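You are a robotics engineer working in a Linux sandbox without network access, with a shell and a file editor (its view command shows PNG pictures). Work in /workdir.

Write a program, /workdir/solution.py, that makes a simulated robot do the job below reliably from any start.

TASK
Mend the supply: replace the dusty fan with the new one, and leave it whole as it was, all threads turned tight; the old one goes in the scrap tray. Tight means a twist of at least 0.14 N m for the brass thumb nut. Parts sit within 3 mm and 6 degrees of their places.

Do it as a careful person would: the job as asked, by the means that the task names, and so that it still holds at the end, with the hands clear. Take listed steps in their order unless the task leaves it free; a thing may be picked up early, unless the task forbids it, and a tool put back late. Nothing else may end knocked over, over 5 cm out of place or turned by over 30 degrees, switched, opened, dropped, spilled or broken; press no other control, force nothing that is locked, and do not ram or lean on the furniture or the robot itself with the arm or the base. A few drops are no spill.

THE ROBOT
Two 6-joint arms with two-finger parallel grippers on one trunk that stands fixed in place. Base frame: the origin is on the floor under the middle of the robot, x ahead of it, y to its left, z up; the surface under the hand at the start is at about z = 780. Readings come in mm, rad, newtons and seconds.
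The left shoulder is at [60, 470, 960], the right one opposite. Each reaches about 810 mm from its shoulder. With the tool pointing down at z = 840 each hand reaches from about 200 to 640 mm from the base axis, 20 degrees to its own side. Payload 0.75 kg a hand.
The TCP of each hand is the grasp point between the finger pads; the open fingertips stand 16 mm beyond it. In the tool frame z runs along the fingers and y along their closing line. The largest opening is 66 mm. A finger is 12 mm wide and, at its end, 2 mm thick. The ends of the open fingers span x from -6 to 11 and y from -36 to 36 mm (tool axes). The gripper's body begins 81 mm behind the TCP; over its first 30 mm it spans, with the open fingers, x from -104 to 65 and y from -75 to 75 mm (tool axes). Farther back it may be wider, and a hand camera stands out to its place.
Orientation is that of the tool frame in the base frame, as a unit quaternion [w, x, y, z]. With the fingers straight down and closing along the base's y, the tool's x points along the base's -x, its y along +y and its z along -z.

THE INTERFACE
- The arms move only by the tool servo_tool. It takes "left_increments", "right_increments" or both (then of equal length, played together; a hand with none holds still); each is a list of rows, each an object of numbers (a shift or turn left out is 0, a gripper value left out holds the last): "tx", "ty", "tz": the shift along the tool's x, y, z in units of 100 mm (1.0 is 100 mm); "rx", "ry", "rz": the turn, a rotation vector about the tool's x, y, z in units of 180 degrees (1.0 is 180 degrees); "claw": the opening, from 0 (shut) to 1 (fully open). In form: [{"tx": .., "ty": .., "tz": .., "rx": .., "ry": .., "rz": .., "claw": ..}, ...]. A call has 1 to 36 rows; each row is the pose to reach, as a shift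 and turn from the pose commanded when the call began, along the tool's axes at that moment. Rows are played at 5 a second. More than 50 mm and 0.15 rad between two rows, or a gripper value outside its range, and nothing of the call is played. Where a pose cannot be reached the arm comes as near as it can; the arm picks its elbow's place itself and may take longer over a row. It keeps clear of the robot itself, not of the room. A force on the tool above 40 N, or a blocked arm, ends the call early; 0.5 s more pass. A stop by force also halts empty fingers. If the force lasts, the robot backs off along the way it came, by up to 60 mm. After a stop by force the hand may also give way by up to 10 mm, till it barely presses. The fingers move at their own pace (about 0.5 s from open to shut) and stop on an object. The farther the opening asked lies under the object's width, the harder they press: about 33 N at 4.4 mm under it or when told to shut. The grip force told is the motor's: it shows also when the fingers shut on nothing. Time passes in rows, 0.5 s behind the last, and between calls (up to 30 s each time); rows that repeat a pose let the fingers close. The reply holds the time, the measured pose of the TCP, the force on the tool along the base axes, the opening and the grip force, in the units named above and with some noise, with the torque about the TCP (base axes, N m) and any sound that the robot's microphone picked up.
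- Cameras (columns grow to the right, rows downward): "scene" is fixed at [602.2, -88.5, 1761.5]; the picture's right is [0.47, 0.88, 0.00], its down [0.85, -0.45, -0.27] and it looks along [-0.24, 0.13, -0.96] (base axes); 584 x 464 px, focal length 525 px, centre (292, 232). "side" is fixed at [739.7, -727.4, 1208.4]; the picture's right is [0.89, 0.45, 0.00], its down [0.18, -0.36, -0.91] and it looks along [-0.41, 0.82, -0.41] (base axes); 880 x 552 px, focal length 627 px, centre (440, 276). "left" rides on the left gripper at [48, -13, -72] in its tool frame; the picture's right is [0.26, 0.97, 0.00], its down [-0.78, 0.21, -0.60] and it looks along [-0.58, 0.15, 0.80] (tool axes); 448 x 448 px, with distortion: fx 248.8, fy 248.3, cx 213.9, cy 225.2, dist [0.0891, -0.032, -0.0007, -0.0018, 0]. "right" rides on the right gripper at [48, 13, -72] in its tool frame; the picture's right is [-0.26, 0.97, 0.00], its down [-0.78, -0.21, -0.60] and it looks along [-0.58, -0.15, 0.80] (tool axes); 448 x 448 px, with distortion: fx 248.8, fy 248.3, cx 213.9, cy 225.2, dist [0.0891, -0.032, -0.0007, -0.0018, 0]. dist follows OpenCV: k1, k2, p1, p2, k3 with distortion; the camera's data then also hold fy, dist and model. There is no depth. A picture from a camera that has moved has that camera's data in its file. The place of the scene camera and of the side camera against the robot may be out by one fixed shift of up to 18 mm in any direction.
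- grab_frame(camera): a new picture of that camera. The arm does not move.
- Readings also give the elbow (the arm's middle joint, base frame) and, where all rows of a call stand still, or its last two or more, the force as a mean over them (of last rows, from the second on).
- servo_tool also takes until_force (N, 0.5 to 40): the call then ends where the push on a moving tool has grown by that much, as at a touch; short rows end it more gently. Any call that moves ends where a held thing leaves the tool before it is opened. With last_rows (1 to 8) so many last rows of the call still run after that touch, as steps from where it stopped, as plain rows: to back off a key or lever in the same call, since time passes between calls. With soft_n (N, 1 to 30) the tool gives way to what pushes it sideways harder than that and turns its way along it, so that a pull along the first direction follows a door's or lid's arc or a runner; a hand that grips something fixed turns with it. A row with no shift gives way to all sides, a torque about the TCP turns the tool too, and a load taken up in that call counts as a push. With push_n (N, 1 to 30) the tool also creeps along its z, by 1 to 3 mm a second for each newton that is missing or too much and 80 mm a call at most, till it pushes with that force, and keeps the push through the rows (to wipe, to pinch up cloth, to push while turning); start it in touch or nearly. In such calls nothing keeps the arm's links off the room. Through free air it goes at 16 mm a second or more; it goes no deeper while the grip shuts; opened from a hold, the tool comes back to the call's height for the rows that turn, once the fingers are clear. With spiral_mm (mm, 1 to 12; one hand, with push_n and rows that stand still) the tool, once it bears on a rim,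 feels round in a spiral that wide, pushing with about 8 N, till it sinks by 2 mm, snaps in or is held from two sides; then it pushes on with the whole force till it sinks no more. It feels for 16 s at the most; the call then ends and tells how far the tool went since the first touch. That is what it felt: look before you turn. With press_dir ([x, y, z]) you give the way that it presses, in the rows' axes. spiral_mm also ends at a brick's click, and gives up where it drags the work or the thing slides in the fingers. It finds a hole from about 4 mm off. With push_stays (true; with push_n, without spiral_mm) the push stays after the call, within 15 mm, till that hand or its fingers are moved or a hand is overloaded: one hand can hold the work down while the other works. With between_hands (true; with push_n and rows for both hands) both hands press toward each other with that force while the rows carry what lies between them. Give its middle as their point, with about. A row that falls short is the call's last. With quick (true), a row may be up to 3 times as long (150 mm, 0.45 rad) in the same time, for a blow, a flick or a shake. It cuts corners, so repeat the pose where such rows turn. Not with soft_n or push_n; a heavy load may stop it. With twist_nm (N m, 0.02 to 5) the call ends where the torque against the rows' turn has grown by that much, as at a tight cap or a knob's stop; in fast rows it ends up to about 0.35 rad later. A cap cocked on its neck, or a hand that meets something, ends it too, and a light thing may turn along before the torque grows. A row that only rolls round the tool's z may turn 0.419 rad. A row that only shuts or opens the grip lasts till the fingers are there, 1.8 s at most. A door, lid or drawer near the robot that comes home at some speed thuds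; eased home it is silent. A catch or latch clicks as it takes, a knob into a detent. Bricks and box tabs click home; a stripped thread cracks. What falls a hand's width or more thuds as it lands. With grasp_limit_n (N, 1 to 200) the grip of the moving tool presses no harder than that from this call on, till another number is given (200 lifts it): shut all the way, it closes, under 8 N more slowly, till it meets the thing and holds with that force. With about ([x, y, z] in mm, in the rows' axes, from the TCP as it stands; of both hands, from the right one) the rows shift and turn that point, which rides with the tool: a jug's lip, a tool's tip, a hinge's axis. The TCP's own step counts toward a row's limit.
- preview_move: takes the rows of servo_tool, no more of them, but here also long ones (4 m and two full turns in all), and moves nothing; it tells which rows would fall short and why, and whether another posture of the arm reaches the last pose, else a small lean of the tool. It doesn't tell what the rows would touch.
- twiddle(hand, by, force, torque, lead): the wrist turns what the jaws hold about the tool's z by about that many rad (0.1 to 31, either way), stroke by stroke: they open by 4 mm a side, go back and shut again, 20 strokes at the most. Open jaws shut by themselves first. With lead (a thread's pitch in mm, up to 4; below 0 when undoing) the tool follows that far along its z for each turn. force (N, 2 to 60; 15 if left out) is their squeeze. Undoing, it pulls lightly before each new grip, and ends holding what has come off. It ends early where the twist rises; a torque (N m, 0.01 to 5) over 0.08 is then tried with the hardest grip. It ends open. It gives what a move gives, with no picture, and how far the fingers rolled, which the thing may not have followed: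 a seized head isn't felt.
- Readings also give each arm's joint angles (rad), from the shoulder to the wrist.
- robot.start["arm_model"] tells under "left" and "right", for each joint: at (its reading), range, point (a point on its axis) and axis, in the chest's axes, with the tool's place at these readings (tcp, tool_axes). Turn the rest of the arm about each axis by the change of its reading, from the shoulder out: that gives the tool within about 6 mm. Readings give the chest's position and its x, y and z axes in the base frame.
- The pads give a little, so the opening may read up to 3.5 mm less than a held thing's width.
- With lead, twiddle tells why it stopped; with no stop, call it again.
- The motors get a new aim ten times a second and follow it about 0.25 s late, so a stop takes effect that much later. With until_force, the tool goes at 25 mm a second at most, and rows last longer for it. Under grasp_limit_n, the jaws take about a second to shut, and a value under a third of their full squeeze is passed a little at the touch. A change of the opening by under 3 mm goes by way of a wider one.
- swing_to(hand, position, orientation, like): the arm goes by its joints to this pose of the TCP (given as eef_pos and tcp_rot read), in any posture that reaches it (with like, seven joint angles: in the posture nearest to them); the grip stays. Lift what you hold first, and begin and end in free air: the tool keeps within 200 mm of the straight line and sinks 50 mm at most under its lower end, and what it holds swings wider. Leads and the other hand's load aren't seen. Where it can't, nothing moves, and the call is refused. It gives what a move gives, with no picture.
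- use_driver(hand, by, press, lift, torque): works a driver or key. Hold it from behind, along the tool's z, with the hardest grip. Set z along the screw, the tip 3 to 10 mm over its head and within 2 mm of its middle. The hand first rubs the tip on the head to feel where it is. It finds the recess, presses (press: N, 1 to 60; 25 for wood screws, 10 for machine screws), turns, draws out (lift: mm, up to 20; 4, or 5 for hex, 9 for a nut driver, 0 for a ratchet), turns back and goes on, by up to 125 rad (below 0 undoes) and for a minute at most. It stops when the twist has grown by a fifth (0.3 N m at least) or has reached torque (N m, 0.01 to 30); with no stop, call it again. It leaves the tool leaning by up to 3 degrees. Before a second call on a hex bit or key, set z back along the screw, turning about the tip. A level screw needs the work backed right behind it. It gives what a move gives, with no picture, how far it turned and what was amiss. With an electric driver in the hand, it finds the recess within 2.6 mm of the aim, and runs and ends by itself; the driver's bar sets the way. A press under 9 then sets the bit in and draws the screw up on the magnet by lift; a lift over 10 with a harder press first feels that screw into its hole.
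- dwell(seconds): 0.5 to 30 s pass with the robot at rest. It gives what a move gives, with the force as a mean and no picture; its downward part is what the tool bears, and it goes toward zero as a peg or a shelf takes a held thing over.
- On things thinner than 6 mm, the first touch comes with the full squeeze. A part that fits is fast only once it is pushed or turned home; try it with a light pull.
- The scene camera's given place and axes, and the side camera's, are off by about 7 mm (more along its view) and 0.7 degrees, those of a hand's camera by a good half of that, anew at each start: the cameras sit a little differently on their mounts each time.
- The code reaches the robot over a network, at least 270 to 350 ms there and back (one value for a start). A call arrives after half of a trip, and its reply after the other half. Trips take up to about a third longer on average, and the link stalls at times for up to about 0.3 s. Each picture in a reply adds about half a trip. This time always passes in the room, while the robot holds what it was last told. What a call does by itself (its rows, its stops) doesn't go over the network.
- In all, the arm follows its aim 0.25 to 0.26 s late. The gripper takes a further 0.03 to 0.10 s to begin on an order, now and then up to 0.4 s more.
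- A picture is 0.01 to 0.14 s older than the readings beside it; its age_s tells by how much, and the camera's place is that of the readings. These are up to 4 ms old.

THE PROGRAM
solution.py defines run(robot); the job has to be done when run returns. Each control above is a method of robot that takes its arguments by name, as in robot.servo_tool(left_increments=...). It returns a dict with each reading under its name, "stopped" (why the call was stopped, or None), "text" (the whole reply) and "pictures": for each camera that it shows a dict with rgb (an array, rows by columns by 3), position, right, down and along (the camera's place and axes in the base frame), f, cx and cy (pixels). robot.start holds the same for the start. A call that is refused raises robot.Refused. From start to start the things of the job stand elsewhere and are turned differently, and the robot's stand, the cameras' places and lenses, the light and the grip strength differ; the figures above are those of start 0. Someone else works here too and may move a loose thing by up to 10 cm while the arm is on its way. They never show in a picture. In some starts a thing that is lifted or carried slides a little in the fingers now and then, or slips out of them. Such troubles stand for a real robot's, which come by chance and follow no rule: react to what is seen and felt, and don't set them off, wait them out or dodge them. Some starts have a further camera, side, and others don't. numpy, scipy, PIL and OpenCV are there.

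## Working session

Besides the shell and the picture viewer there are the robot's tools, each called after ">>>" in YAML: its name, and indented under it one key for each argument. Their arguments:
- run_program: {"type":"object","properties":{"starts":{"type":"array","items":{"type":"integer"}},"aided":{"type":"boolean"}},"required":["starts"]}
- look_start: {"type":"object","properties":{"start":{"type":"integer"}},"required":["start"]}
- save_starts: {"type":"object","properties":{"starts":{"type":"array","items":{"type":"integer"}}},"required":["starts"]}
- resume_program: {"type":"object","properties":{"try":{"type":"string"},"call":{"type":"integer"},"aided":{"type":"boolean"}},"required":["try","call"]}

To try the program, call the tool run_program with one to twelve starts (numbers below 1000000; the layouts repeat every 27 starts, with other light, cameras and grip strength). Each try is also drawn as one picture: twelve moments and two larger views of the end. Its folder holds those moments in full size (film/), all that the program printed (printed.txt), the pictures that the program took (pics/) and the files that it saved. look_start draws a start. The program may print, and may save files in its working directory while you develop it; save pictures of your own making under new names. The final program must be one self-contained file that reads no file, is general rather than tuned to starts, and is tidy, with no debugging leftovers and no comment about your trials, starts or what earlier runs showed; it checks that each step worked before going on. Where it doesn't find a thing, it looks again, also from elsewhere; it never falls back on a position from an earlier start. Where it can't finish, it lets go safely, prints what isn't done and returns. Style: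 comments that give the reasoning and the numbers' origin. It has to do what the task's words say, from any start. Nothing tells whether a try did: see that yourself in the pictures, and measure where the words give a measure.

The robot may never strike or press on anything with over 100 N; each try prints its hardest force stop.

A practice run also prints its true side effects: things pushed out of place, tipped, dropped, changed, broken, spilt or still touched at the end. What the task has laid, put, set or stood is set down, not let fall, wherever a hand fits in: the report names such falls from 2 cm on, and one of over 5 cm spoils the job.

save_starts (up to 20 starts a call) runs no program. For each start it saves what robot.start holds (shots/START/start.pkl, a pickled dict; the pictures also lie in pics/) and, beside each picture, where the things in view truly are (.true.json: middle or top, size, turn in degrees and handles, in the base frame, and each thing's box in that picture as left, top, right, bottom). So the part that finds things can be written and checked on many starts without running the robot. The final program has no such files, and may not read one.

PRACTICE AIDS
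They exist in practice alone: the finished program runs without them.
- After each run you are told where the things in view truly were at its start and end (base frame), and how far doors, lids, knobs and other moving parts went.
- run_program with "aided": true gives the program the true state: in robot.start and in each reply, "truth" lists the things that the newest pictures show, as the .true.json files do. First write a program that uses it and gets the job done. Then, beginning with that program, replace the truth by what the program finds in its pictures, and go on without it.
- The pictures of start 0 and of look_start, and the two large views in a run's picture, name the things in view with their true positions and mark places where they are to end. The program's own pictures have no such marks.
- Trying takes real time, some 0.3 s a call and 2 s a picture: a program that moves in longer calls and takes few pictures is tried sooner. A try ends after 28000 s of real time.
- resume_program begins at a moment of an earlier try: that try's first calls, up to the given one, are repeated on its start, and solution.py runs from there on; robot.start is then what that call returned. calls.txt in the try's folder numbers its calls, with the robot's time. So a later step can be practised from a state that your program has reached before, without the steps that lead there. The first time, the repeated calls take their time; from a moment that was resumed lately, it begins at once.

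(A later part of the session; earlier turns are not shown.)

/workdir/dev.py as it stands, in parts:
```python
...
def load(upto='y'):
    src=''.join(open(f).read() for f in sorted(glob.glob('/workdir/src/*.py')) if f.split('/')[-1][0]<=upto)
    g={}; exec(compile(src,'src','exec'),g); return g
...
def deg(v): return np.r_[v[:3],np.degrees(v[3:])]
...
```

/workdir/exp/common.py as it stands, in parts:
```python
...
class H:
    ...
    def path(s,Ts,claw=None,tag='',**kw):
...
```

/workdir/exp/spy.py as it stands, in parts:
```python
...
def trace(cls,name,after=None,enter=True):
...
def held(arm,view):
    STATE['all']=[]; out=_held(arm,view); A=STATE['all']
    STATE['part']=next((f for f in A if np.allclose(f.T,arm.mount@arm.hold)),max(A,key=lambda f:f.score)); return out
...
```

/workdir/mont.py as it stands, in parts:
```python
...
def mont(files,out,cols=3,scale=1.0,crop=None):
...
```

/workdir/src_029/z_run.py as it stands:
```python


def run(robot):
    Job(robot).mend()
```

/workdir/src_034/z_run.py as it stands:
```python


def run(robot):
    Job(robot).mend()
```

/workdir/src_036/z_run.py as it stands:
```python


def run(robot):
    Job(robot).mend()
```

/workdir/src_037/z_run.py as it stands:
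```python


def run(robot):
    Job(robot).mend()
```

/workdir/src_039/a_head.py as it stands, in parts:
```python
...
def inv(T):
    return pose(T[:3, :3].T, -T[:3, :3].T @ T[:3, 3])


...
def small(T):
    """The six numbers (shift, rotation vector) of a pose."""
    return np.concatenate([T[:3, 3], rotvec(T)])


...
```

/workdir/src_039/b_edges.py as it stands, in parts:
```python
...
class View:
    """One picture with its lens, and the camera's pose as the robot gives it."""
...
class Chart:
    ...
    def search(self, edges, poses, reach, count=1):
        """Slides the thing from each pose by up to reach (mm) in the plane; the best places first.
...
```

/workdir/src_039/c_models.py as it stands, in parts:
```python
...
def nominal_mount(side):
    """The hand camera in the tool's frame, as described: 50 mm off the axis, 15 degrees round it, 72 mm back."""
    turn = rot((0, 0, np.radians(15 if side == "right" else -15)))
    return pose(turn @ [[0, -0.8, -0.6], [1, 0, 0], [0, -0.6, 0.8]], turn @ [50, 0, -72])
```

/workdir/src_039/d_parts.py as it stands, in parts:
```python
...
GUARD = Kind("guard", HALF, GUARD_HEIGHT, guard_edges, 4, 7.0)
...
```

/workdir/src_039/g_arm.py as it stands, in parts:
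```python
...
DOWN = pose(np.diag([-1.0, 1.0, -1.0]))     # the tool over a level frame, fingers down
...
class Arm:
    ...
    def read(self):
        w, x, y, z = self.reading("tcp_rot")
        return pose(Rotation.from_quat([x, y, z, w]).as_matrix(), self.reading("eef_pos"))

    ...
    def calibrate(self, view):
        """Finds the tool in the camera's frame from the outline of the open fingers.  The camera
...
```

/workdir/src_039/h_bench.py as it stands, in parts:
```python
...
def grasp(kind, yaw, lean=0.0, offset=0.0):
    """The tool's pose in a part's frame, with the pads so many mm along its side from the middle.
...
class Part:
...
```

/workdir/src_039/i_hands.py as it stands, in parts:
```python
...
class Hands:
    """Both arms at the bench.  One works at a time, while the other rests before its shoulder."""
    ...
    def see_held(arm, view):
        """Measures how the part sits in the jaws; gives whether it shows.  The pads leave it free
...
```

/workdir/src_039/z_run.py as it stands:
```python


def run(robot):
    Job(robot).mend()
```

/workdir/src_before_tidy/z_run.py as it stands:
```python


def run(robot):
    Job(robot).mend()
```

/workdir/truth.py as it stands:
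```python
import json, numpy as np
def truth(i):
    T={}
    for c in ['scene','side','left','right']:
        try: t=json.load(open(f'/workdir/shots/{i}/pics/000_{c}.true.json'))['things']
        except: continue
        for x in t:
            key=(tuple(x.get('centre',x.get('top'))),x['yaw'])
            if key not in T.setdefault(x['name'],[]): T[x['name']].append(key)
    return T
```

```bash
cd /workdir && for s in 230 233 234; do n=$(grep -n "slipped" runs/039_start$s/trace.txt | head -1 | cut -d: -f1); echo "== $s"; sed -n "$((n-4)),$((n+24))p" runs/039_start$s/trace.txt | grep -v "xx\|put_away\|clear_hands\|visit_supply" | sed 's/   */ /g' | cut -c1-120 | head -16; done; cat t91.py | head -60; python3 -c "
import pickle; d=pickle.load(open('askewnuts.pkl','rb')); print(type(d),len(d)); print(d[0].keys() if isinstance(d[0],dict) else [type(x) for x in d[0]])"
```

```text
== 230
 490 837.6 part thumb nut 0.96 at [ 508.1 -152.8 780. ] 161 tilt 0 tcp [-0.2 -2.2 18.4] err [-1.2 0.3 -1. ] []
 490 837.6 aligned
 491 839.8 gripped 18.9 33.4 [ 2.3 0. 18.4]
 492 842.9 !! servo_tool ['stopped in row 11 (right hand): the held thing left the tool; the commanded pose is now the m
 494 846.2 recover R thumb nut [ 506. -154.6 821. ]
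 494 846.2 find R thumb nut [ 506. -154.6 930. ]
 495 849.1 move r [ 507. -152. 920.] miss [ 0.6 0.2 0.1 0.1 -0.2 -0.1] slack 31 lead [-20 13]
 497 851.8 move r [ 506. -155. 930.] miss [-0.5 -0.2 -3.6 -0.2 0.6 -0.2] slack 30 lead [-38 -4]
 498 851.8 part thumb nut 0.98 at [ 503.8 -155.3 780. ] 71 tilt 0 tcp [ 1. -1.4 146.4] err [-1.2 0.3 -1. ] []
 499 855.6 move r [405. -48. 922.] miss [-0.7 -1.2 -1.8 -0.5 0.2 -0.4] slack 34 lead [-40 -7]
 500 855.6 lid 0.96 tcp [12.4 -0.5 89.8] tilt 0.9 at [400. -38.] -66 err [-1.6 0.4 -0.6]
 500 855.6 put_on_nut 1.0
 500 855.6 draw_near 
 500 855.6 make_ready thumb nut 0.0 
 500 855.6 fetch thumb nut 
 500 855.6 find R thumb nut [ 504.8 -155.6 913.5]
== 233
 137 283.6 move r [369. -71. 920.] miss [-3.4 -0.7 5.7 0.5 -0.2 0.1] slack 84 lead [-37 -8]
 138 286.4 move r [369. -71. 842.] miss [ 1.7 -0. 2.3 0.5 -0.2 0.1] slack 101 lead [-35 -6]
 139 286.4 held 0.93 1 [ 0.8 0. 16.6] axis [ 0.6 -0.1] gap 48.6
 140 289.9 !! servo_tool ['stopped in row 10 (right hand): the held thing left the tool; the commanded pose is now the m
 142 293.3 recover R guard [369.7 -71.1 788. ]
 142 293.3 find R guard [369.7 -71.1 930. ]
 143 296.9 move r [370. -72. 920.] miss [ 0.9 0.3 3. 0.2 -0.1 0.1] slack 82 lead [-15 13]
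 145 299.6 move r [370. -71. 930.] miss [-0.3 -1.2 1. -0.1 0. -0.1] slack 79 lead [-34 -5]
 146 299.6 part guard 0.88 at [371.9 -68.5 782.3] -134 tilt 1 tcp [ 6.8 0.1 148.6] err [-1.4 -2.4 1.8] []
 147 303.0 move r [ 486. -128. 922.] miss [ 0.4 -2. -3.9 -0.4 0.3 -0.2] slack 43 lead [-37 -9]
 148 303.0 lid 0.94 tcp [12.5 1.9 86.9] tilt 0.7 at [ 493. -120.] -134 err [-2.6 -2.3 2. ]
 148 303.0 scrap_old_fan 
 148 303.0 take_off dusty fan
 149 305.5 move r [ 485. -129. 922.] miss [-1.2 -0.1 -4.2 -0.2 0.1 -0.1] slack 45 lead [-41 -12]
 150 305.5 lid 0.95 tcp [12.7 -0.7 87.3] tilt 0.3 at [ 493. -120.] -134 err [-3.1 -2.3 2.1]
 150 305.5 close_in R 
== 234
 126 270.4 move r [ 567. -373. 920.] miss [-0.3 -0.1 -0.2 -0.2 0.2 -0.2] slack 61 lead [-33 -5]
 127 273.1 move r [ 567. -373. 842.] miss [ 0.9 0.1 -0.9 -0. -0.1 -0. ] slack 79 lead [-34 -6]
 128 273.1 held 0.89 1 [ 0.7 -0.1 17.2] axis [-0.1 0.4] gap 49.0
 129 277.0 !! servo_tool ['stopped in row 11 (right hand): the held thing left the tool; the commanded pose is now the m
 131 280.4 recover R guard [ 566. -373.7 787.4]
 131 280.4 find R guard [ 566. -373.7 930. ]
 132 283.9 move r [ 567. -373. 920.] miss [ 1.8 0.7 -0.6 0.3 0. 0.1] slack 59 lead [-18 10]
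 134 286.7 move r [ 566. -374. 930.] miss [-1. 0.7 0.3 -0.1 0.2 0.1] slack 60 lead [-34 -6]
 135 286.7 part guard 0.89 at [ 568.3 -369.4 775.9] -23 tilt 6 tcp [ 0.2 11.3 154.1] err [-1.5 -3. -1. ] []
 136 290.8 move r [ 389. -165. 922.] miss [ 0.1 2. 1.2 0.3 -0.3 0.3] slack 124 lead [-32 -4]
 137 290.8 lid 0.97 tcp [12.9 3.2 93.9] tilt 0.8 at [ 376. -161.] -23 err [-0.8 -2.6 0.1]
 137 290.8 scrap_old_fan 
 137 290.8 take_off dusty fan
 138 293.1 move r [ 387. -165. 922.] miss [ 0.1 -0.3 -0.2 -0. 0.1 -0.1] slack 130 lead [-33 -4]
 139 293.1 lid 0.97 tcp [12.2 -0.2 91.9] tilt 0.1 at [ 376. -161.] -23 err [-0.7 -2.6 0. ]
 139 293.1 close_in R 
from dev import *
cases=[]
for run in '013_start69 020_start0 020_start24 020_start6 021_start0 021_start12 021_start20 021_start41 021_start9 022_start116 022_start121 022_start122 022_start126 022_start127'.split():
    try: F=frames(run)
    except Exception as e: print(run,e); continue
    for n,(l,f) in F.items():
        side,p=list(l['r']['pictures'].items())[0]
        if side=='scene': continue
        for t in l['r'].get('truth',[]):
            if 'nut' in t['name'] and (t.get('tilt') or 0)>60 and 'centre' in t:
                C=pose(np.array([p['right'],p['down'],p['along']]).T,p['position']); q=apply(inv(C),t['centre'])
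                if q[2]>0 and abs(q[0]/q[2])<.75 and -0.8<q[1]/q[2]<0.1 and norm(q)<260: cases.append(dict(run=run,n=n,t=t,C=C,q=q,side=side))
pickle.dump(cases,open('askewnuts.pkl','wb')); print(len(cases)); print(cases[0]['t'])
import collections
print(collections.Counter((c['run'],round(c['t']['tilt']/90)*90) for c in cases))
rng=np.random.default_rng(0); ims=[]
groups=collections.defaultdict(list)
for c in cases: groups[(c['run'],round(c['t']['tilt']/90),round(c['t']['centre'][2]/10))].append(c)
for k,G in groups.items():
    for c in [G[i] for i in rng.permutation(len(G))[:3]]:
        v=pic(c['run'],c['n'])[1]; u=v.project(c['q']); im=(255*v.rgb[:,:,::-1]**0.8).astype('u1')
        r=int(26*250/norm(c['q'])); im=cv2.getRectSubPix(im,(2*r,2*r),tuple(map(float,u))); im=cv2.resize(im,(160,160),interpolation=cv2.INTER_CUBIC)
        cv2.putText(im,f"{c['run'][-3:]} {c['n']} t{c['t']['tilt']} d{norm(c['q']):.0f}",(2,12),0,.4,(0,255,0)); ims.append(im)
mont.mont(ims[:45],'v/m.png',9,1)
<class 'list'> 253
dict_keys(['run', 'n', 't', 'C', 'q', 'side'])
```

```bash
cd /workdir && ./build.sh src/z_run.py && ./lint.sh; cp solution.py solution_040.py; wc solution.py; awk 'length>120' solution.py; grep -n -i "open(\|pickle\|truth\|start [0-9]\|run [0-9]\|trial\|debug\|TODO" solution.py; grep -n "print(" solution.py
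```

```text
undefined attrs {'sum'}
undefined names {'refusal', 'collections', 'cv2', 'contextlib', 'itertools', 'trouble', 'Rotation', 'np'}
unused {'run'}
  2313  15447 118915 solution.py
608:def label_print(view, T):
1628:        marks = [likeness(label_print(view, T @ turn), self.label) for turn in turns]
2076:            self.label = label_print(view, arm.mount @ arm.hold)
2300:                print(f"Trouble at '{name}': {trouble}.")
2307:                print(f"Trouble at the end: {trouble}.")
2309:        print("Not done: " + ", ".join(left) + "." if left else "The supply is mended.")
```

>>> run_program:
  starts: [235,236,237,238,239,240,241,242,243,244,245,246]

```text
start 235: the program ran to its end; ended at 1003 s after 581 calls; force stops 0; side effects: none; picture: runs/040_start235/film.png
truly, at the start (base frame, mm): power supply middle [440.0, -107.0, 822.0], turned -56.0 degrees; new fan middle [477.0, 167.0, 790.0], turned -139.0 degrees; fan guard middle [454.0, -128.0, 853.0], turned -56.0 degrees; brass thumb nut middle [426.0, -122.0, 864.0], turned -56.0 degrees; brass thumb nut middle [481.0, -133.0, 864.0], turned -56.0 degrees; dusty fan middle [454.0, -128.0, 840.0], turned -56.0 degrees; scrap top [646.0, -79.0, 784.0], turned 49.0 degrees; scrap tray middle [646.0, -79.0, 794.0], turned 49.0 degrees
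truly, at the end (base frame, mm): power supply middle [436.0, -113.0, 822.0], turned -60.0 degrees; new fan middle [448.0, -135.0, 840.0], turned -61.0 degrees; fan guard middle [448.0, -135.0, 853.0], turned -60.0 degrees; brass thumb nut middle [421.0, -127.0, 864.0], turned 139.0 degrees; brass thumb nut middle [475.0, -142.0, 864.0], turned -23.0 degrees; dusty fan middle [640.0, -81.0, 794.0], turned 49.0 degrees; scrap top [645.0, -80.0, 784.0], turned 49.0 degrees
truly, parts that move: test key slides from 0 (shut) to 2 (open) mm: -0 at the start, -0 to -0 on the way, -0 at the end
The supply is mended.

start 236: the program ran to its end; ended at 971 s after 526 calls; force stops 0; side effects: none; picture: runs/040_start236/film.png
truly, at the start (base frame, mm): power supply middle [335.0, -3.0, 822.0], turned -122.0 degrees; new fan middle [505.0, -61.0, 790.0], turned -72.0 degrees; fan guard middle [322.0, -24.0, 853.0], turned -122.0 degrees; brass thumb nut middle [316.0, 4.0, 864.0], turned -122.0 degrees; brass thumb nut middle [328.0, -52.0, 864.0], turned -122.0 degrees; dusty fan middle [322.0, -24.0, 840.0], turned -122.0 degrees; scrap top [511.0, 58.0, 784.0], turned 177.0 degrees; scrap tray middle [511.0, 58.0, 794.0], turned 177.0 degrees
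truly, at the end (base frame, mm): power supply middle [332.0, -6.0, 822.0], turned -121.0 degrees; new fan middle [319.0, -26.0, 840.0], turned -121.0 degrees; fan guard middle [318.0, -27.0, 853.0], turned -121.0 degrees; brass thumb nut middle [312.0, 0.0, 864.0], turned -81.0 degrees; brass thumb nut middle [326.0, -55.0, 864.0], turned 108.0 degrees; dusty fan middle [511.0, 55.0, 794.0], turned 177.0 degrees; scrap top [511.0, 58.0, 784.0], turned 177.0 degrees
truly, parts that move: test key slides from 0 (shut) to 2 (open) mm: -0 at the start, -0 to -0 on the way, -0 at the end
The supply is mended.

start 237: the program ran to its end; ended at 644 s after 295 calls; force stops 2, the hardest at 42 N; side effects: none; picture: runs/040_start237/film.png
truly, at the start (base frame, mm): power supply middle [412.0, 66.0, 822.0], turned -138.0 degrees; new fan middle [502.0, 297.0, 790.0], turned -175.0 degrees; fan guard middle [394.0, 50.0, 853.0], turned -138.0 degrees; brass thumb nut middle [395.0, 78.0, 864.0], turned -138.0 degrees; brass thumb nut middle [392.0, 21.0, 864.0], turned -138.0 degrees; dusty fan middle [394.0, 50.0, 840.0], turned -138.0 degrees; scrap top [421.0, -167.0, 784.0], turned -77.0 degrees; scrap tray middle [421.0, -167.0, 794.0], turned -77.0 degrees
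truly, at the end (base frame, mm): power supply middle [409.0, 67.0, 822.0], turned -140.0 degrees; new fan middle [502.0, 297.0, 790.0], turned -175.0 degrees; fan guard middle [490.0, 506.0, 783.0], turned -139.0 degrees; brass thumb nut middle [380.0, 185.0, 787.0], turned -48.0 degrees; brass thumb nut middle [318.0, 134.0, 787.0], turned -56.0 degrees; dusty fan middle [415.0, 447.0, 790.0], turned -138.0 degrees; scrap top [421.0, -167.0, 784.0], turned -77.0 degrees; scrap tray middle [421.0, -167.0, 794.0], turned -77.0 degrees
Trouble at 'take off the guard': the guard is not borne at the height of its place.
Trouble at 'clear the hands': the guard is not borne at the height of its place.
Trouble at 'scrap the old fan': the left hand missed the dusty fan.
Trouble at 'scrap the old fan': the left hand missed the dusty fan.
Trouble at 'scrap the old fan': the left hand missed the dusty fan.
Trouble at 'scrap the old fan': the left hand missed the dusty fan.
Trouble at 'scrap the old fan': the left hand missed the dusty fan.
Trouble at 'scrap the old fan': the left hand missed the dusty fan.
Trouble at 'scrap the old fan': the left hand missed the dusty fan.
Not done: scrap the old fan, mount the new fan, mount the guard, put on the near nut, put on the far nut, tighten the far nut, tighten the near nut.

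start 238: the program ran to its end; ended at 1030 s after 516 calls; force stops 0; side effects: none; picture: runs/040_start238/film.png
truly, at the start (base frame, mm): power supply middle [344.0, -24.0, 822.0], turned -67.0 degrees; new fan middle [566.0, 144.0, 790.0], turned -153.0 degrees; fan guard middle [354.0, -47.0, 853.0], turned -67.0 degrees; brass thumb nut middle [328.0, -36.0, 864.0], turned -67.0 degrees; brass thumb nut middle [380.0, -58.0, 864.0], turned -67.0 degrees; dusty fan middle [354.0, -47.0, 840.0], turned -67.0 degrees; scrap top [497.0, -9.0, 784.0], turned -78.0 degrees; scrap tray middle [497.0, -9.0, 794.0], turned -78.0 degrees
truly, at the end (base frame, mm): power supply middle [343.0, -26.0, 822.0], turned -69.0 degrees; new fan middle [352.0, -49.0, 840.0], turned -69.0 degrees; fan guard middle [353.0, -49.0, 853.0], turned -69.0 degrees; brass thumb nut middle [327.0, -38.0, 864.0], turned -88.0 degrees; brass thumb nut middle [378.0, -61.0, 864.0], turned 59.0 degrees; dusty fan middle [489.0, -9.0, 794.0], turned 169.0 degrees; scrap top [497.0, -9.0, 784.0], turned -78.0 degrees
truly, parts that move: test key slides from 0 (shut) to 2 (open) mm: -0 at the start, -0 to -0 on the way, -0 at the end
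Trouble at 'take off the guard': the guard slipped out of the right hand.
Trouble at 'mount the new fan': the new fan is not to be seen.
The supply is mended.

start 239: the program ran to its end; ended at 937 s after 488 calls; force stops 0; side effects: none; picture: runs/040_start239/film.png
truly, at the start (base frame, mm): power supply middle [406.0, -12.0, 822.0], turned -156.0 degrees; new fan middle [374.0, 299.0, 790.0], turned 115.0 degrees; fan guard middle [383.0, -22.0, 853.0], turned -156.0 degrees; brass thumb nut middle [394.0, 4.0, 864.0], turned -156.0 degrees; brass thumb nut middle [373.0, -48.0, 864.0], turned -156.0 degrees; dusty fan middle [383.0, -22.0, 840.0], turned -156.0 degrees; scrap top [436.0, -190.0, 784.0], turned -123.0 degrees; scrap tray middle [436.0, -190.0, 794.0], turned -123.0 degrees
truly, at the end (base frame, mm): power supply middle [395.0, -22.0, 822.0], turned -152.0 degrees; new fan middle [372.0, -33.0, 840.0], turned -152.0 degrees; fan guard middle [373.0, -33.0, 853.0], turned -152.0 degrees; brass thumb nut middle [381.0, -7.0, 864.0], turned -142.0 degrees; brass thumb nut middle [364.0, -61.0, 864.0], turned 13.0 degrees; dusty fan middle [434.0, -190.0, 794.0], turned 57.0 degrees; scrap top [436.0, -190.0, 784.0], turned -123.0 degrees; scrap tray middle [436.0, -190.0, 794.0], turned -123.0 degrees
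The supply is mended.

start 240: the program ran to its end; ended at 936 s after 491 calls; force stops 0; side effects: none; picture: runs/040_start240/film.png
truly, at the start (base frame, mm): power supply middle [459.0, -188.0, 822.0], turned -110.0 degrees; new fan middle [563.0, 1.0, 790.0], turned -47.0 degrees; fan guard middle [451.0, -211.0, 853.0], turned -110.0 degrees; brass thumb nut middle [439.0, -186.0, 864.0], turned -110.0 degrees; brass thumb nut middle [463.0, -237.0, 864.0], turned -110.0 degrees; dusty fan middle [451.0, -211.0, 840.0], turned -110.0 degrees; scrap top [616.0, -222.0, 784.0], turned 77.0 degrees; scrap tray middle [616.0, -222.0, 794.0], turned 77.0 degrees
truly, at the end (base frame, mm): power supply middle [457.0, -190.0, 822.0], turned -110.0 degrees; new fan middle [448.0, -213.0, 840.0], turned -110.0 degrees; fan guard middle [448.0, -213.0, 853.0], turned -110.0 degrees; brass thumb nut middle [436.0, -188.0, 864.0], turned 23.0 degrees; brass thumb nut middle [460.0, -239.0, 864.0], turned 118.0 degrees; dusty fan middle [612.0, -222.0, 794.0], turned 144.0 degrees; scrap top [616.0, -222.0, 784.0], turned 77.0 degrees; scrap tray middle [616.0, -222.0, 794.0], turned 77.0 degrees
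truly, parts that move: test key slides from 0 (shut) to 2 (open) mm: -0 at the start, -0 to -0 on the way, -0 at the end
The supply is mended.

start 241: the program ran to its end; ended at 1071 s after 579 calls; force stops 0; side effects: none; picture: runs/040_start241/film.png
truly, at the start (base frame, mm): power supply middle [484.0, 90.0, 822.0], turned -149.0 degrees; new fan middle [622.0, 176.0, 790.0], turned -87.0 degrees; fan guard middle [463.0, 78.0, 853.0], turned -149.0 degrees; brass thumb nut middle [470.0, 105.0, 864.0], turned -149.0 degrees; brass thumb nut middle [456.0, 50.0, 864.0], turned -149.0 degrees; dusty fan middle [463.0, 78.0, 840.0], turned -149.0 degrees; scrap top [357.0, -90.0, 784.0], turned 76.0 degrees; scrap tray middle [357.0, -90.0, 794.0], turned 76.0 degrees
truly, at the end (base frame, mm): power supply middle [477.0, 95.0, 822.0], turned -153.0 degrees; new fan middle [455.0, 84.0, 840.0], turned -152.0 degrees; fan guard middle [455.0, 83.0, 853.0], turned -152.0 degrees; brass thumb nut middle [463.0, 110.0, 864.0], turned 66.0 degrees; brass thumb nut middle [446.0, 56.0, 864.0], turned -106.0 degrees; dusty fan middle [355.0, -91.0, 794.0], turned 76.0 degrees; scrap top [357.0, -90.0, 784.0], turned 76.0 degrees; scrap tray middle [357.0, -90.0, 794.0], turned 76.0 degrees
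truly, parts that move: node 4 power button slides from 0 (shut) to 1 (open) mm: -0 at the start, -0 to -0 on the way, -0 at the end
Trouble at 'scrap the old fan': the dusty fan is not to be seen.
The supply is mended.

start 242: the program ran to its end; ended at 1203 s after 689 calls; force stops 0; side effects: none; picture: runs/040_start242/film.png
truly, at the start (base frame, mm): power supply middle [448.0, 96.0, 822.0], turned -106.0 degrees; new fan middle [463.0, 232.0, 790.0], turned 49.0 degrees; fan guard middle [441.0, 72.0, 853.0], turned -106.0 degrees; brass thumb nut middle [427.0, 97.0, 864.0], turned -106.0 degrees; brass thumb nut middle [454.0, 48.0, 864.0], turned -106.0 degrees; dusty fan middle [441.0, 72.0, 840.0], turned -106.0 degrees; scrap top [482.0, -126.0, 784.0], turned -120.0 degrees; scrap tray middle [482.0, -126.0, 794.0], turned -120.0 degrees
truly, at the end (base frame, mm): power supply middle [425.0, 101.0, 822.0], turned -119.0 degrees; new fan middle [413.0, 79.0, 840.0], turned -119.0 degrees; fan guard middle [413.0, 80.0, 853.0], turned -120.0 degrees; brass thumb nut middle [405.0, 107.0, 864.0], turned 75.0 degrees; brass thumb nut middle [420.0, 52.0, 864.0], turned -87.0 degrees; dusty fan middle [480.0, -127.0, 794.0], turned 150.0 degrees; scrap top [482.0, -126.0, 784.0], turned -120.0 degrees; scrap tray middle [482.0, -126.0, 794.0], turned -120.0 degrees
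truly, parts that move: test key slides from 0 (shut) to 2 (open) mm: -0 at the start, -0 to -0 on the way, -0 at the end
Trouble at 'mount the new fan': the left hand does not settle in its place.
The supply is mended.

start 243: the program ran to its end; ended at 896 s after 464 calls; force stops 0; side effects: none; picture: runs/040_start243/film.png
truly, at the start (base frame, mm): power supply middle [368.0, -54.0, 822.0], turned -134.0 degrees; new fan middle [567.0, 233.0, 790.0], turned -159.0 degrees; fan guard middle [351.0, -72.0, 853.0], turned -134.0 degrees; brass thumb nut middle [350.0, -43.0, 864.0], turned -134.0 degrees; brass thumb nut middle [351.0, -100.0, 864.0], turned -134.0 degrees; dusty fan middle [351.0, -72.0, 840.0], turned -134.0 degrees; scrap top [492.0, -252.0, 784.0], turned -71.0 degrees; scrap tray middle [492.0, -252.0, 794.0], turned -71.0 degrees
truly, at the end (base frame, mm): power supply middle [363.0, -57.0, 822.0], turned -132.0 degrees; new fan middle [347.0, -76.0, 840.0], turned -132.0 degrees; fan guard middle [346.0, -75.0, 853.0], turned -132.0 degrees; brass thumb nut middle [345.0, -47.0, 864.0], turned -61.0 degrees; brass thumb nut middle [348.0, -104.0, 864.0], turned 136.0 degrees; dusty fan middle [492.0, -254.0, 794.0], turned 110.0 degrees; scrap top [492.0, -252.0, 784.0], turned -71.0 degrees; scrap tray middle [492.0, -252.0, 794.0], turned -71.0 degrees
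truly, parts that move: test key slides from 0 (shut) to 2 (open) mm: -0 at the start, -0 to -0 on the way, -0 at the end; node 4 power button slides from 0 (shut) to 1 (open) mm: -0 at the start, -0 to -0 on the way, -0 at the end
The supply is mended.

start 244: the program ran to its end; ended at 1031 s after 562 calls; force stops 0; side effects: none; picture: runs/040_start244/film.png
truly, at the start (base frame, mm): power supply middle [464.0, -31.0, 822.0], turned -135.0 degrees; new fan middle [420.0, 131.0, 790.0], turned 144.0 degrees; fan guard middle [446.0, -49.0, 853.0], turned -135.0 degrees; brass thumb nut middle [446.0, -20.0, 864.0], turned -135.0 degrees; brass thumb nut middle [446.0, -77.0, 864.0], turned -135.0 degrees; dusty fan middle [446.0, -49.0, 840.0], turned -135.0 degrees; scrap top [369.0, -222.0, 784.0], turned -57.0 degrees; scrap tray middle [369.0, -222.0, 794.0], turned -57.0 degrees
truly, at the end (base frame, mm): power supply middle [452.0, -38.0, 822.0], turned -134.0 degrees; new fan middle [434.0, -55.0, 840.0], turned -134.0 degrees; fan guard middle [434.0, -55.0, 853.0], turned -134.0 degrees; brass thumb nut middle [434.0, -27.0, 864.0], turned 88.0 degrees; brass thumb nut middle [435.0, -84.0, 864.0], turned 100.0 degrees; dusty fan middle [368.0, -223.0, 794.0], turned -147.0 degrees; scrap top [369.0, -222.0, 784.0], turned -57.0 degrees; scrap tray middle [369.0, -222.0, 794.0], turned -57.0 degrees
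truly, parts that move: test key slides from 0 (shut) to 2 (open) mm: -0 at the start, -0 to -0 on the way, -0 at the end
The supply is mended.

start 245: the program ran to its end; ended at 960 s after 525 calls; force stops 0; side effects: none; picture: runs/040_start245/film.png
truly, at the start (base frame, mm): power supply middle [441.0, 145.0, 822.0], turned -108.0 degrees; new fan middle [601.0, 99.0, 790.0], turned 79.0 degrees; fan guard middle [433.0, 121.0, 853.0], turned -108.0 degrees; brass thumb nut middle [420.0, 146.0, 864.0], turned -108.0 degrees; brass thumb nut middle [446.0, 96.0, 864.0], turned -108.0 degrees; dusty fan middle [433.0, 121.0, 840.0], turned -108.0 degrees; scrap top [513.0, -25.0, 784.0], turned -89.0 degrees; scrap tray middle [513.0, -25.0, 794.0], turned -89.0 degrees
truly, at the end (base frame, mm): power supply middle [434.0, 143.0, 822.0], turned -113.0 degrees; new fan middle [424.0, 120.0, 840.0], turned -113.0 degrees; fan guard middle [424.0, 120.0, 853.0], turned -114.0 degrees; brass thumb nut middle [414.0, 147.0, 864.0], turned 108.0 degrees; brass thumb nut middle [435.0, 94.0, 864.0], turned 5.0 degrees; dusty fan middle [506.0, -23.0, 794.0], turned 159.0 degrees; scrap top [513.0, -25.0, 784.0], turned -89.0 degrees
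The supply is mended.

start 246: the program ran to its end; ended at 1072 s after 576 calls; force stops 0; side effects: none; picture: runs/040_start246/film.png
truly, at the start (base frame, mm): power supply middle [493.0, 83.0, 822.0], turned -131.0 degrees; new fan middle [662.0, 143.0, 790.0], turned -126.0 degrees; fan guard middle [476.0, 64.0, 853.0], turned -131.0 degrees; brass thumb nut middle [475.0, 92.0, 864.0], turned -131.0 degrees; brass thumb nut middle [478.0, 36.0, 864.0], turned -131.0 degrees; dusty fan middle [476.0, 64.0, 840.0], turned -131.0 degrees; scrap top [549.0, -157.0, 784.0], turned -115.0 degrees; scrap tray middle [549.0, -157.0, 794.0], turned -115.0 degrees
truly, at the end (base frame, mm): power supply middle [482.0, 88.0, 822.0], turned -132.0 degrees; new fan middle [465.0, 69.0, 840.0], turned -132.0 degrees; fan guard middle [466.0, 69.0, 853.0], turned -132.0 degrees; brass thumb nut middle [463.0, 97.0, 864.0], turned 92.0 degrees; brass thumb nut middle [467.0, 41.0, 864.0], turned -108.0 degrees; dusty fan middle [546.0, -159.0, 794.0], turned 156.0 degrees; scrap top [549.0, -157.0, 784.0], turned -115.0 degrees; scrap tray middle [549.0, -157.0, 794.0], turned -115.0 degrees
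truly, parts that move: test key slides from 0 (shut) to 2 (open) mm: -0 at the start, -0 to -0 on the way, -0 at the end
The supply is mended.
```

View /workdir/runs/040_start237/film.png

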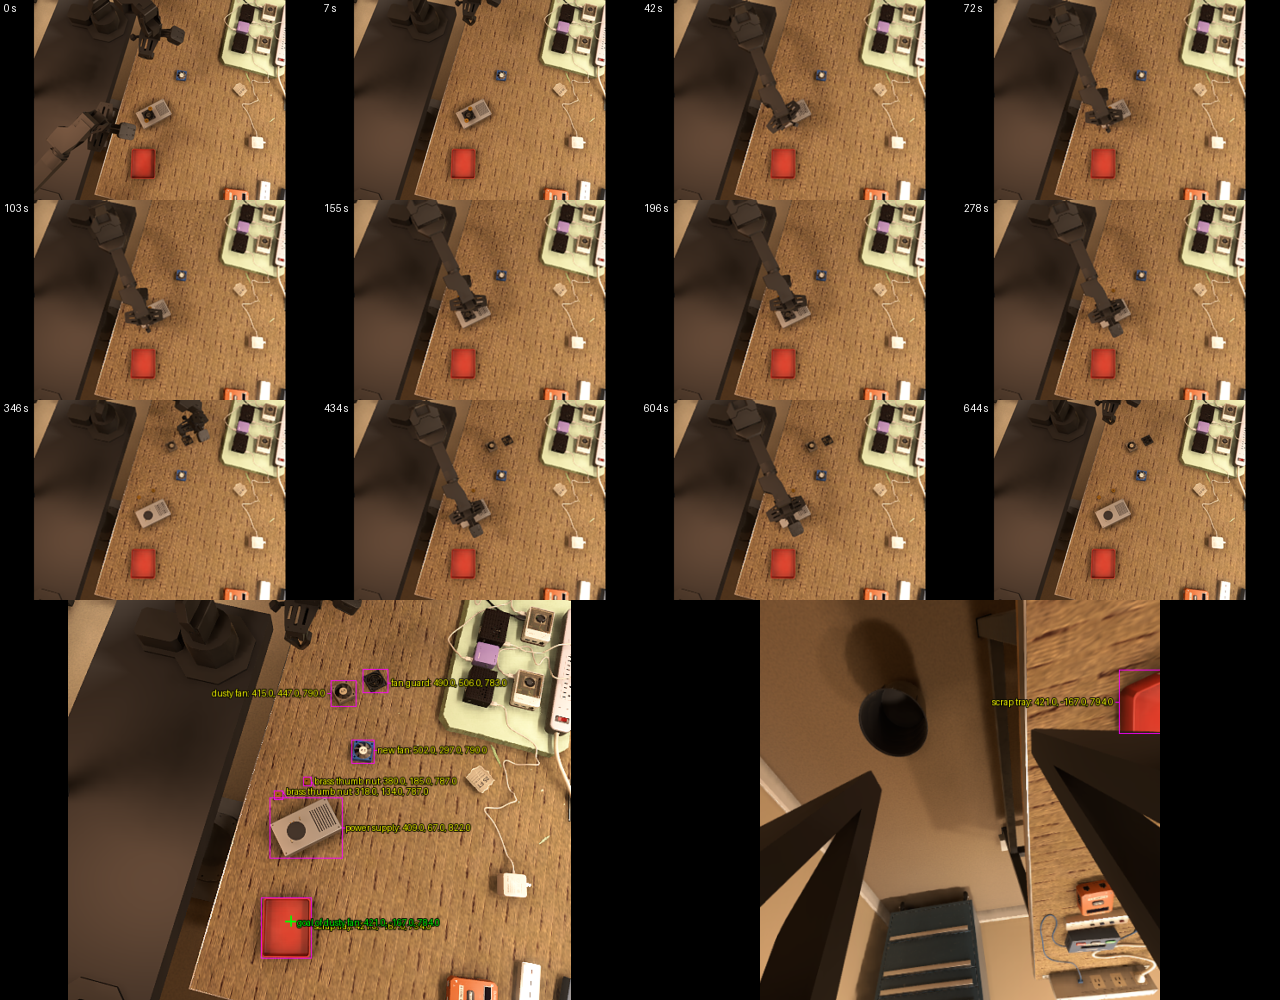

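```bash
cd /workdir; ls runs/040_start237; ls runs/040_start237/pics | wc -l; sed -n 118,200p runs/040_start237/calls.txt | cut -c1-150
```

```text
calls.txt
film
film.png
pics
printed.txt
solution.py
228
118 240.7 s servo_tool
119 241.0 s grab_frame
120 244.0 s servo_tool
121 246.3 s servo_tool
122 249.5 s servo_tool
123 249.8 s grab_frame
124 252.1 s servo_tool
125 252.5 s grab_frame
126 254.9 s servo_tool
127 255.3 s grab_frame
128 257.2 s servo_tool
129 257.5 s grab_frame
130 259.4 s servo_tool
131 259.7 s grab_frame
132 261.6 s servo_tool
133 261.9 s grab_frame
134 263.8 s servo_tool
135 264.1 s grab_frame
136 266.0 s servo_tool
137 266.4 s grab_frame
138 268.3 s servo_tool
139 268.6 s grab_frame
140 270.5 s servo_tool
141 270.8 s grab_frame
142 272.8 s servo_tool
143 273.1 s grab_frame
144 274.8 s servo_tool
145 275.2 s grab_frame
146 277.8 s servo_tool
147 278.2 s grab_frame
148 280.8 s servo_tool
149 281.2 s grab_frame
150 283.7 s servo_tool
151 286.8 s servo_tool
152 289.5 s servo_tool
153 289.8 s grab_frame
154 292.9 s servo_tool
155 294.5 s servo_tool
156 296.1 s servo_tool
157 297.6 s servo_tool
158 304.4 s servo_tool
159 305.5 s swing_to
160 308.6 s servo_tool
161 311.2 s servo_tool
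162 311.6 s grab_frame
163 315.1 s servo_tool
164 316.7 s servo_tool
165 318.4 s servo_tool
166 319.8 s servo_tool
167 326.7 s servo_tool
168 327.8 s swing_to
169 330.1 s servo_tool
170 332.7 s servo_tool
171 333.1 s grab_frame
172 336.3 s servo_tool
173 337.9 s servo_tool
174 339.6 s servo_tool
175 341.5 s servo_tool
176 342.9 s servo_tool
177 345.6 s servo_tool
178 346.0 s grab_frame
179 349.0 s servo_tool
180 354.0 s servo_tool
181 354.3 s grab_frame
182 359.9 s servo_tool
183 360.2 s grab_frame
184 366.6 s servo_tool
185 367.0 s grab_frame
186 372.1 s servo_tool
187 372.4 s grab_frame
188 376.8 s servo_tool
189 377.1 s grab_frame
190 381.7 s servo_tool
191 383.6 s servo_tool
192 386.2 s servo_tool
193 387.8 s servo_tool
194 388.2 s grab_frame
195 393.6 s servo_tool
196 393.9 s grab_frame
197 400.2 s servo_tool
198 400.5 s grab_frame
199 404.7 s servo_tool
200 405.0 s grab_frame
```

```bash
cd /workdir && ls runs/040_start237/pics | sed -n 1,200p | grep png | tr '\n' ' ' | cut -c1-1500; python3 - <<'EOF'
from dev import *
import re
calls=[l.split() for l in open('runs/040_start237/calls.txt')]
grabs=[int(c[0]) for c in calls if len(c)>3 and c[3]=='grab_frame']
files=sorted(f for f in glob.glob('runs/040_start237/pics/*.png') if not os.path.basename(f).startswith('000_'))
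print(len(grabs),len(files))
F=dict(zip(grabs,files)); ims=[]
for n in (123,141,143,145,147,149,153,162,171,178):
    im=cv2.imread(F[n]); im=(255*(im/255)**0.75).astype('u1')[:330,50:400].copy(); cv2.putText(im,str(n),(3,14),0,.5,(0,255,0)); ims.append(im)
mont.mont(ims,'v/m.png',5,1)
EOF
```

```text
000_left.png 000_right.png 000_scene.png 000_side.png 003_scene.png 004_scene.png 005_scene.png 006_scene.png 008_left.png 013_left.png 015_left.png 018_left.png 020_left.png 022_left.png 025_left.png 032_left.png 034_left.png 036_left.png 041_left.png 043_left.png 047_left.png 051_left.png 055_left.png 058_left.png 062_left.png 065_left.png 067_left.png 069_left.png 074_left.png 083_left.png 088_left.png 090_left.png 093_left.png 095_left.png 097_left.png 099_left.png 103_left.png 107_left.png 111_left.png 113_left.png 115_left.png 119_left.png 123_left.png 127_left.png 129_left.png 131_left.png 133_left.png 138_left.png 146_left.png 151_left.png 153_left.png 155_left.png 157_left.png 159_left.png 161_left.png 164_left.png 166_left.png 168_left.png 170_left.png 172_left.png 174_left.png 177_left.png 179_left.png 183_left.png 194_left.png 204_left.png 212_left.png 215_left.png 217_left.png 220_left.png 222_left.png 224_left.png 230_left.png 232_left.png 234_left.png 236_left.png 239_left.png 241_left.png 243_left.png 245_left.png 247_left.png 250_left.png 255_left.png 257_left.png 260_left.png 262_left.png 264_left.png 269_left.png 272_left.png 274_left.png 276_left.png 278_left.png 284_left.png 286_left.png 288_left.png 290_left.png 292_left.png 295_left.png 297_left.png 302_left.png 
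110 110
```

View /workdir/v/m.png

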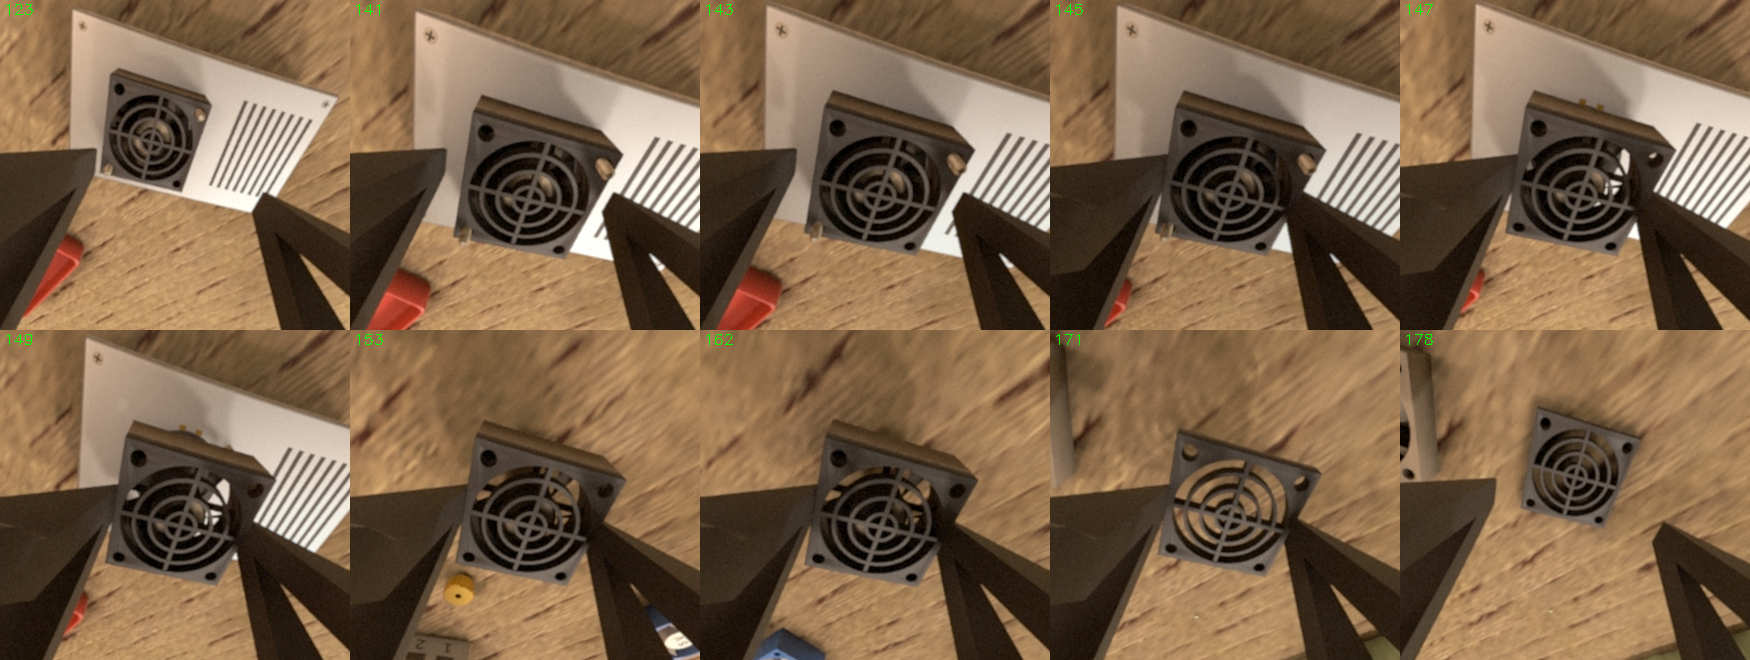

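```bash
cd /workdir && cat > t115.py <<'EOF'
import glob,re,numpy as np
rows=[]
for f in sorted(glob.glob('runs/0[123][0-9]_*/trace.txt')):
    T=open(f).read().split('\n')
    for i,l in enumerate(T):
        if l.split()[2:]==['take_off','guard']:
            corr=0; tcp=None; held=[]; g=None
            for m in T[i:i+90]:
                w=m.split()[2:]
                if not w: continue
                if w[0]=='correct': corr+=1
                if w[0]=='lid' and g is None: tcp=float(re.search(r'tcp \[([^\]]*)\]',m).group(1).split()[2])
                if w[0]=='gripped': g=float(re.search(r'\[([^\]]*)\]',m).group(1).split()[2])
                if w[0]=='held' and g: held.append(float(re.search(r'\[([^\]]*)\]',m).group(1).split()[2]))
                if w[0]=='lay_aside': break
            if len(held)>=3: rows.append((held[0],held[1],held[2],g,corr,f[5:17]))
rows.sort()
for r in rows[:12]+rows[-8:]: print(r)
a=np.array([r[:4] for r in rows]); print(len(a),a.mean(0),a.std(0),(a[:,0]-a[:,3]).mean(),(a[:,0]-a[:,3]).std())
EOF
python3 t115.py; cat > t116.py <<'EOF'
from dev import *
run='040_start237'
calls=[l.split() for l in open(f'runs/{run}/calls.txt')]
grabs=[int(c[0]) for c in calls if len(c)>3 and c[3]=='grab_frame']
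files=sorted(f for f in glob.glob(f'runs/{run}/pics/*.png') if not os.path.basename(f).startswith('000_'))
F=dict(zip(grabs,files))
def view(f):
    d=json.load(open(f[:-4]+'.json')); d['rgb']=np.array(Image.open(f).convert('RGB')); return View(d)
class A(Arm):
    def __init__(s): s.side='left'; s.mount=inv(nominal_mount('left')); s.mount_share=0; s.g=66.0; s.held=None
    gap=property(lambda s:s.g)
a=A()
for f in [f'runs/{run}/pics/000_left.png',F[123]]:
    a.calibrate(view(f)); print(a.mount_share,deg(small(nominal_mount('left')@a.mount)))
a.g=49; a.held=Part(GUARD); a.hold=inv(grasp(GUARD,0))
for n in (145,147,149,153,162,171):
    print(n,Hands.see_held(a,view(F[n])),a.hold[:3,3], deg(small(a.hold@DOWN))[3:])
EOF
python3 t116.py
```

```text
(15.2, 15.2, 15.0, 15.5, 2, '012_start6/t')
(15.2, 15.2, 15.1, 15.1, 6, '013_start62/')
(15.3, 15.1, 15.2, 15.8, 1, '014_start79/')
(15.3, 15.3, 15.3, 15.3, 4, '036_start190')
(15.3, 15.3, 15.3, 16.3, 1, '014_start75/')
(15.4, 15.4, 15.4, 15.4, 2, '019_start112')
(15.4, 15.5, 15.5, 18.5, 2, '021_start0/t')
(15.5, 15.5, 15.5, 15.7, 1, '028_start138')
(15.6, 15.5, 15.5, 15.9, 2, '037_start199')
(15.6, 15.5, 15.6, 15.6, 4, '034_start219')
(15.6, 15.6, 15.6, 16.3, 2, '034_start176')
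(15.7, 15.6, 15.6, 15.9, 3, '038_start212')
(18.4, 18.4, 18.3, 18.6, 4, '036_start197')
(18.4, 19.6, 19.6, 18.5, 1, '014_start78/')
(18.5, 18.5, 18.3, 18.5, 2, '028_start140')
(18.5, 18.5, 18.4, 18.4, 0, '013_start58/')
(18.6, 18.3, 18.4, 18.4, 2, '034_start187')
(18.6, 18.5, 18.5, 18.3, 4, '038_start217')
(18.6, 18.6, 18.5, 18.4, 3, '036_start194')
(19.2, 19.1, 19.1, 19.2, 9, '039_start228')
128 [17.1421875  17.08046875 17.06953125 17.29765625] [0.8947424  0.9140448  0.91988099 0.92773791] -0.15546874999999982 0.5897309494790296
0.9803921568627451 [ 2.61  5.14  0.64 -0.16  0.11  0.17]
0.9803921568627451 [ 2.61  5.14  0.64 -0.16  0.11  0.17]
145 True [ 1.32  0.14 15.22] [ 0.18 -0.04  0.11]
147 True [ 1.31  0.14 15.2 ] [ 0.2  -0.08  0.1 ]
149 True [ 1.33  0.14 15.19] [ 0.12 -0.05  0.09]
153 True [ 1.33  0.14 15.19] [ 0.08 -0.04  0.13]
162 True [ 1.73  0.09 13.83] [ 0.78 -0.11  0.18]
171 True [ 1.8   0.12 20.46] [-0.19  0.89 -0.06]
```

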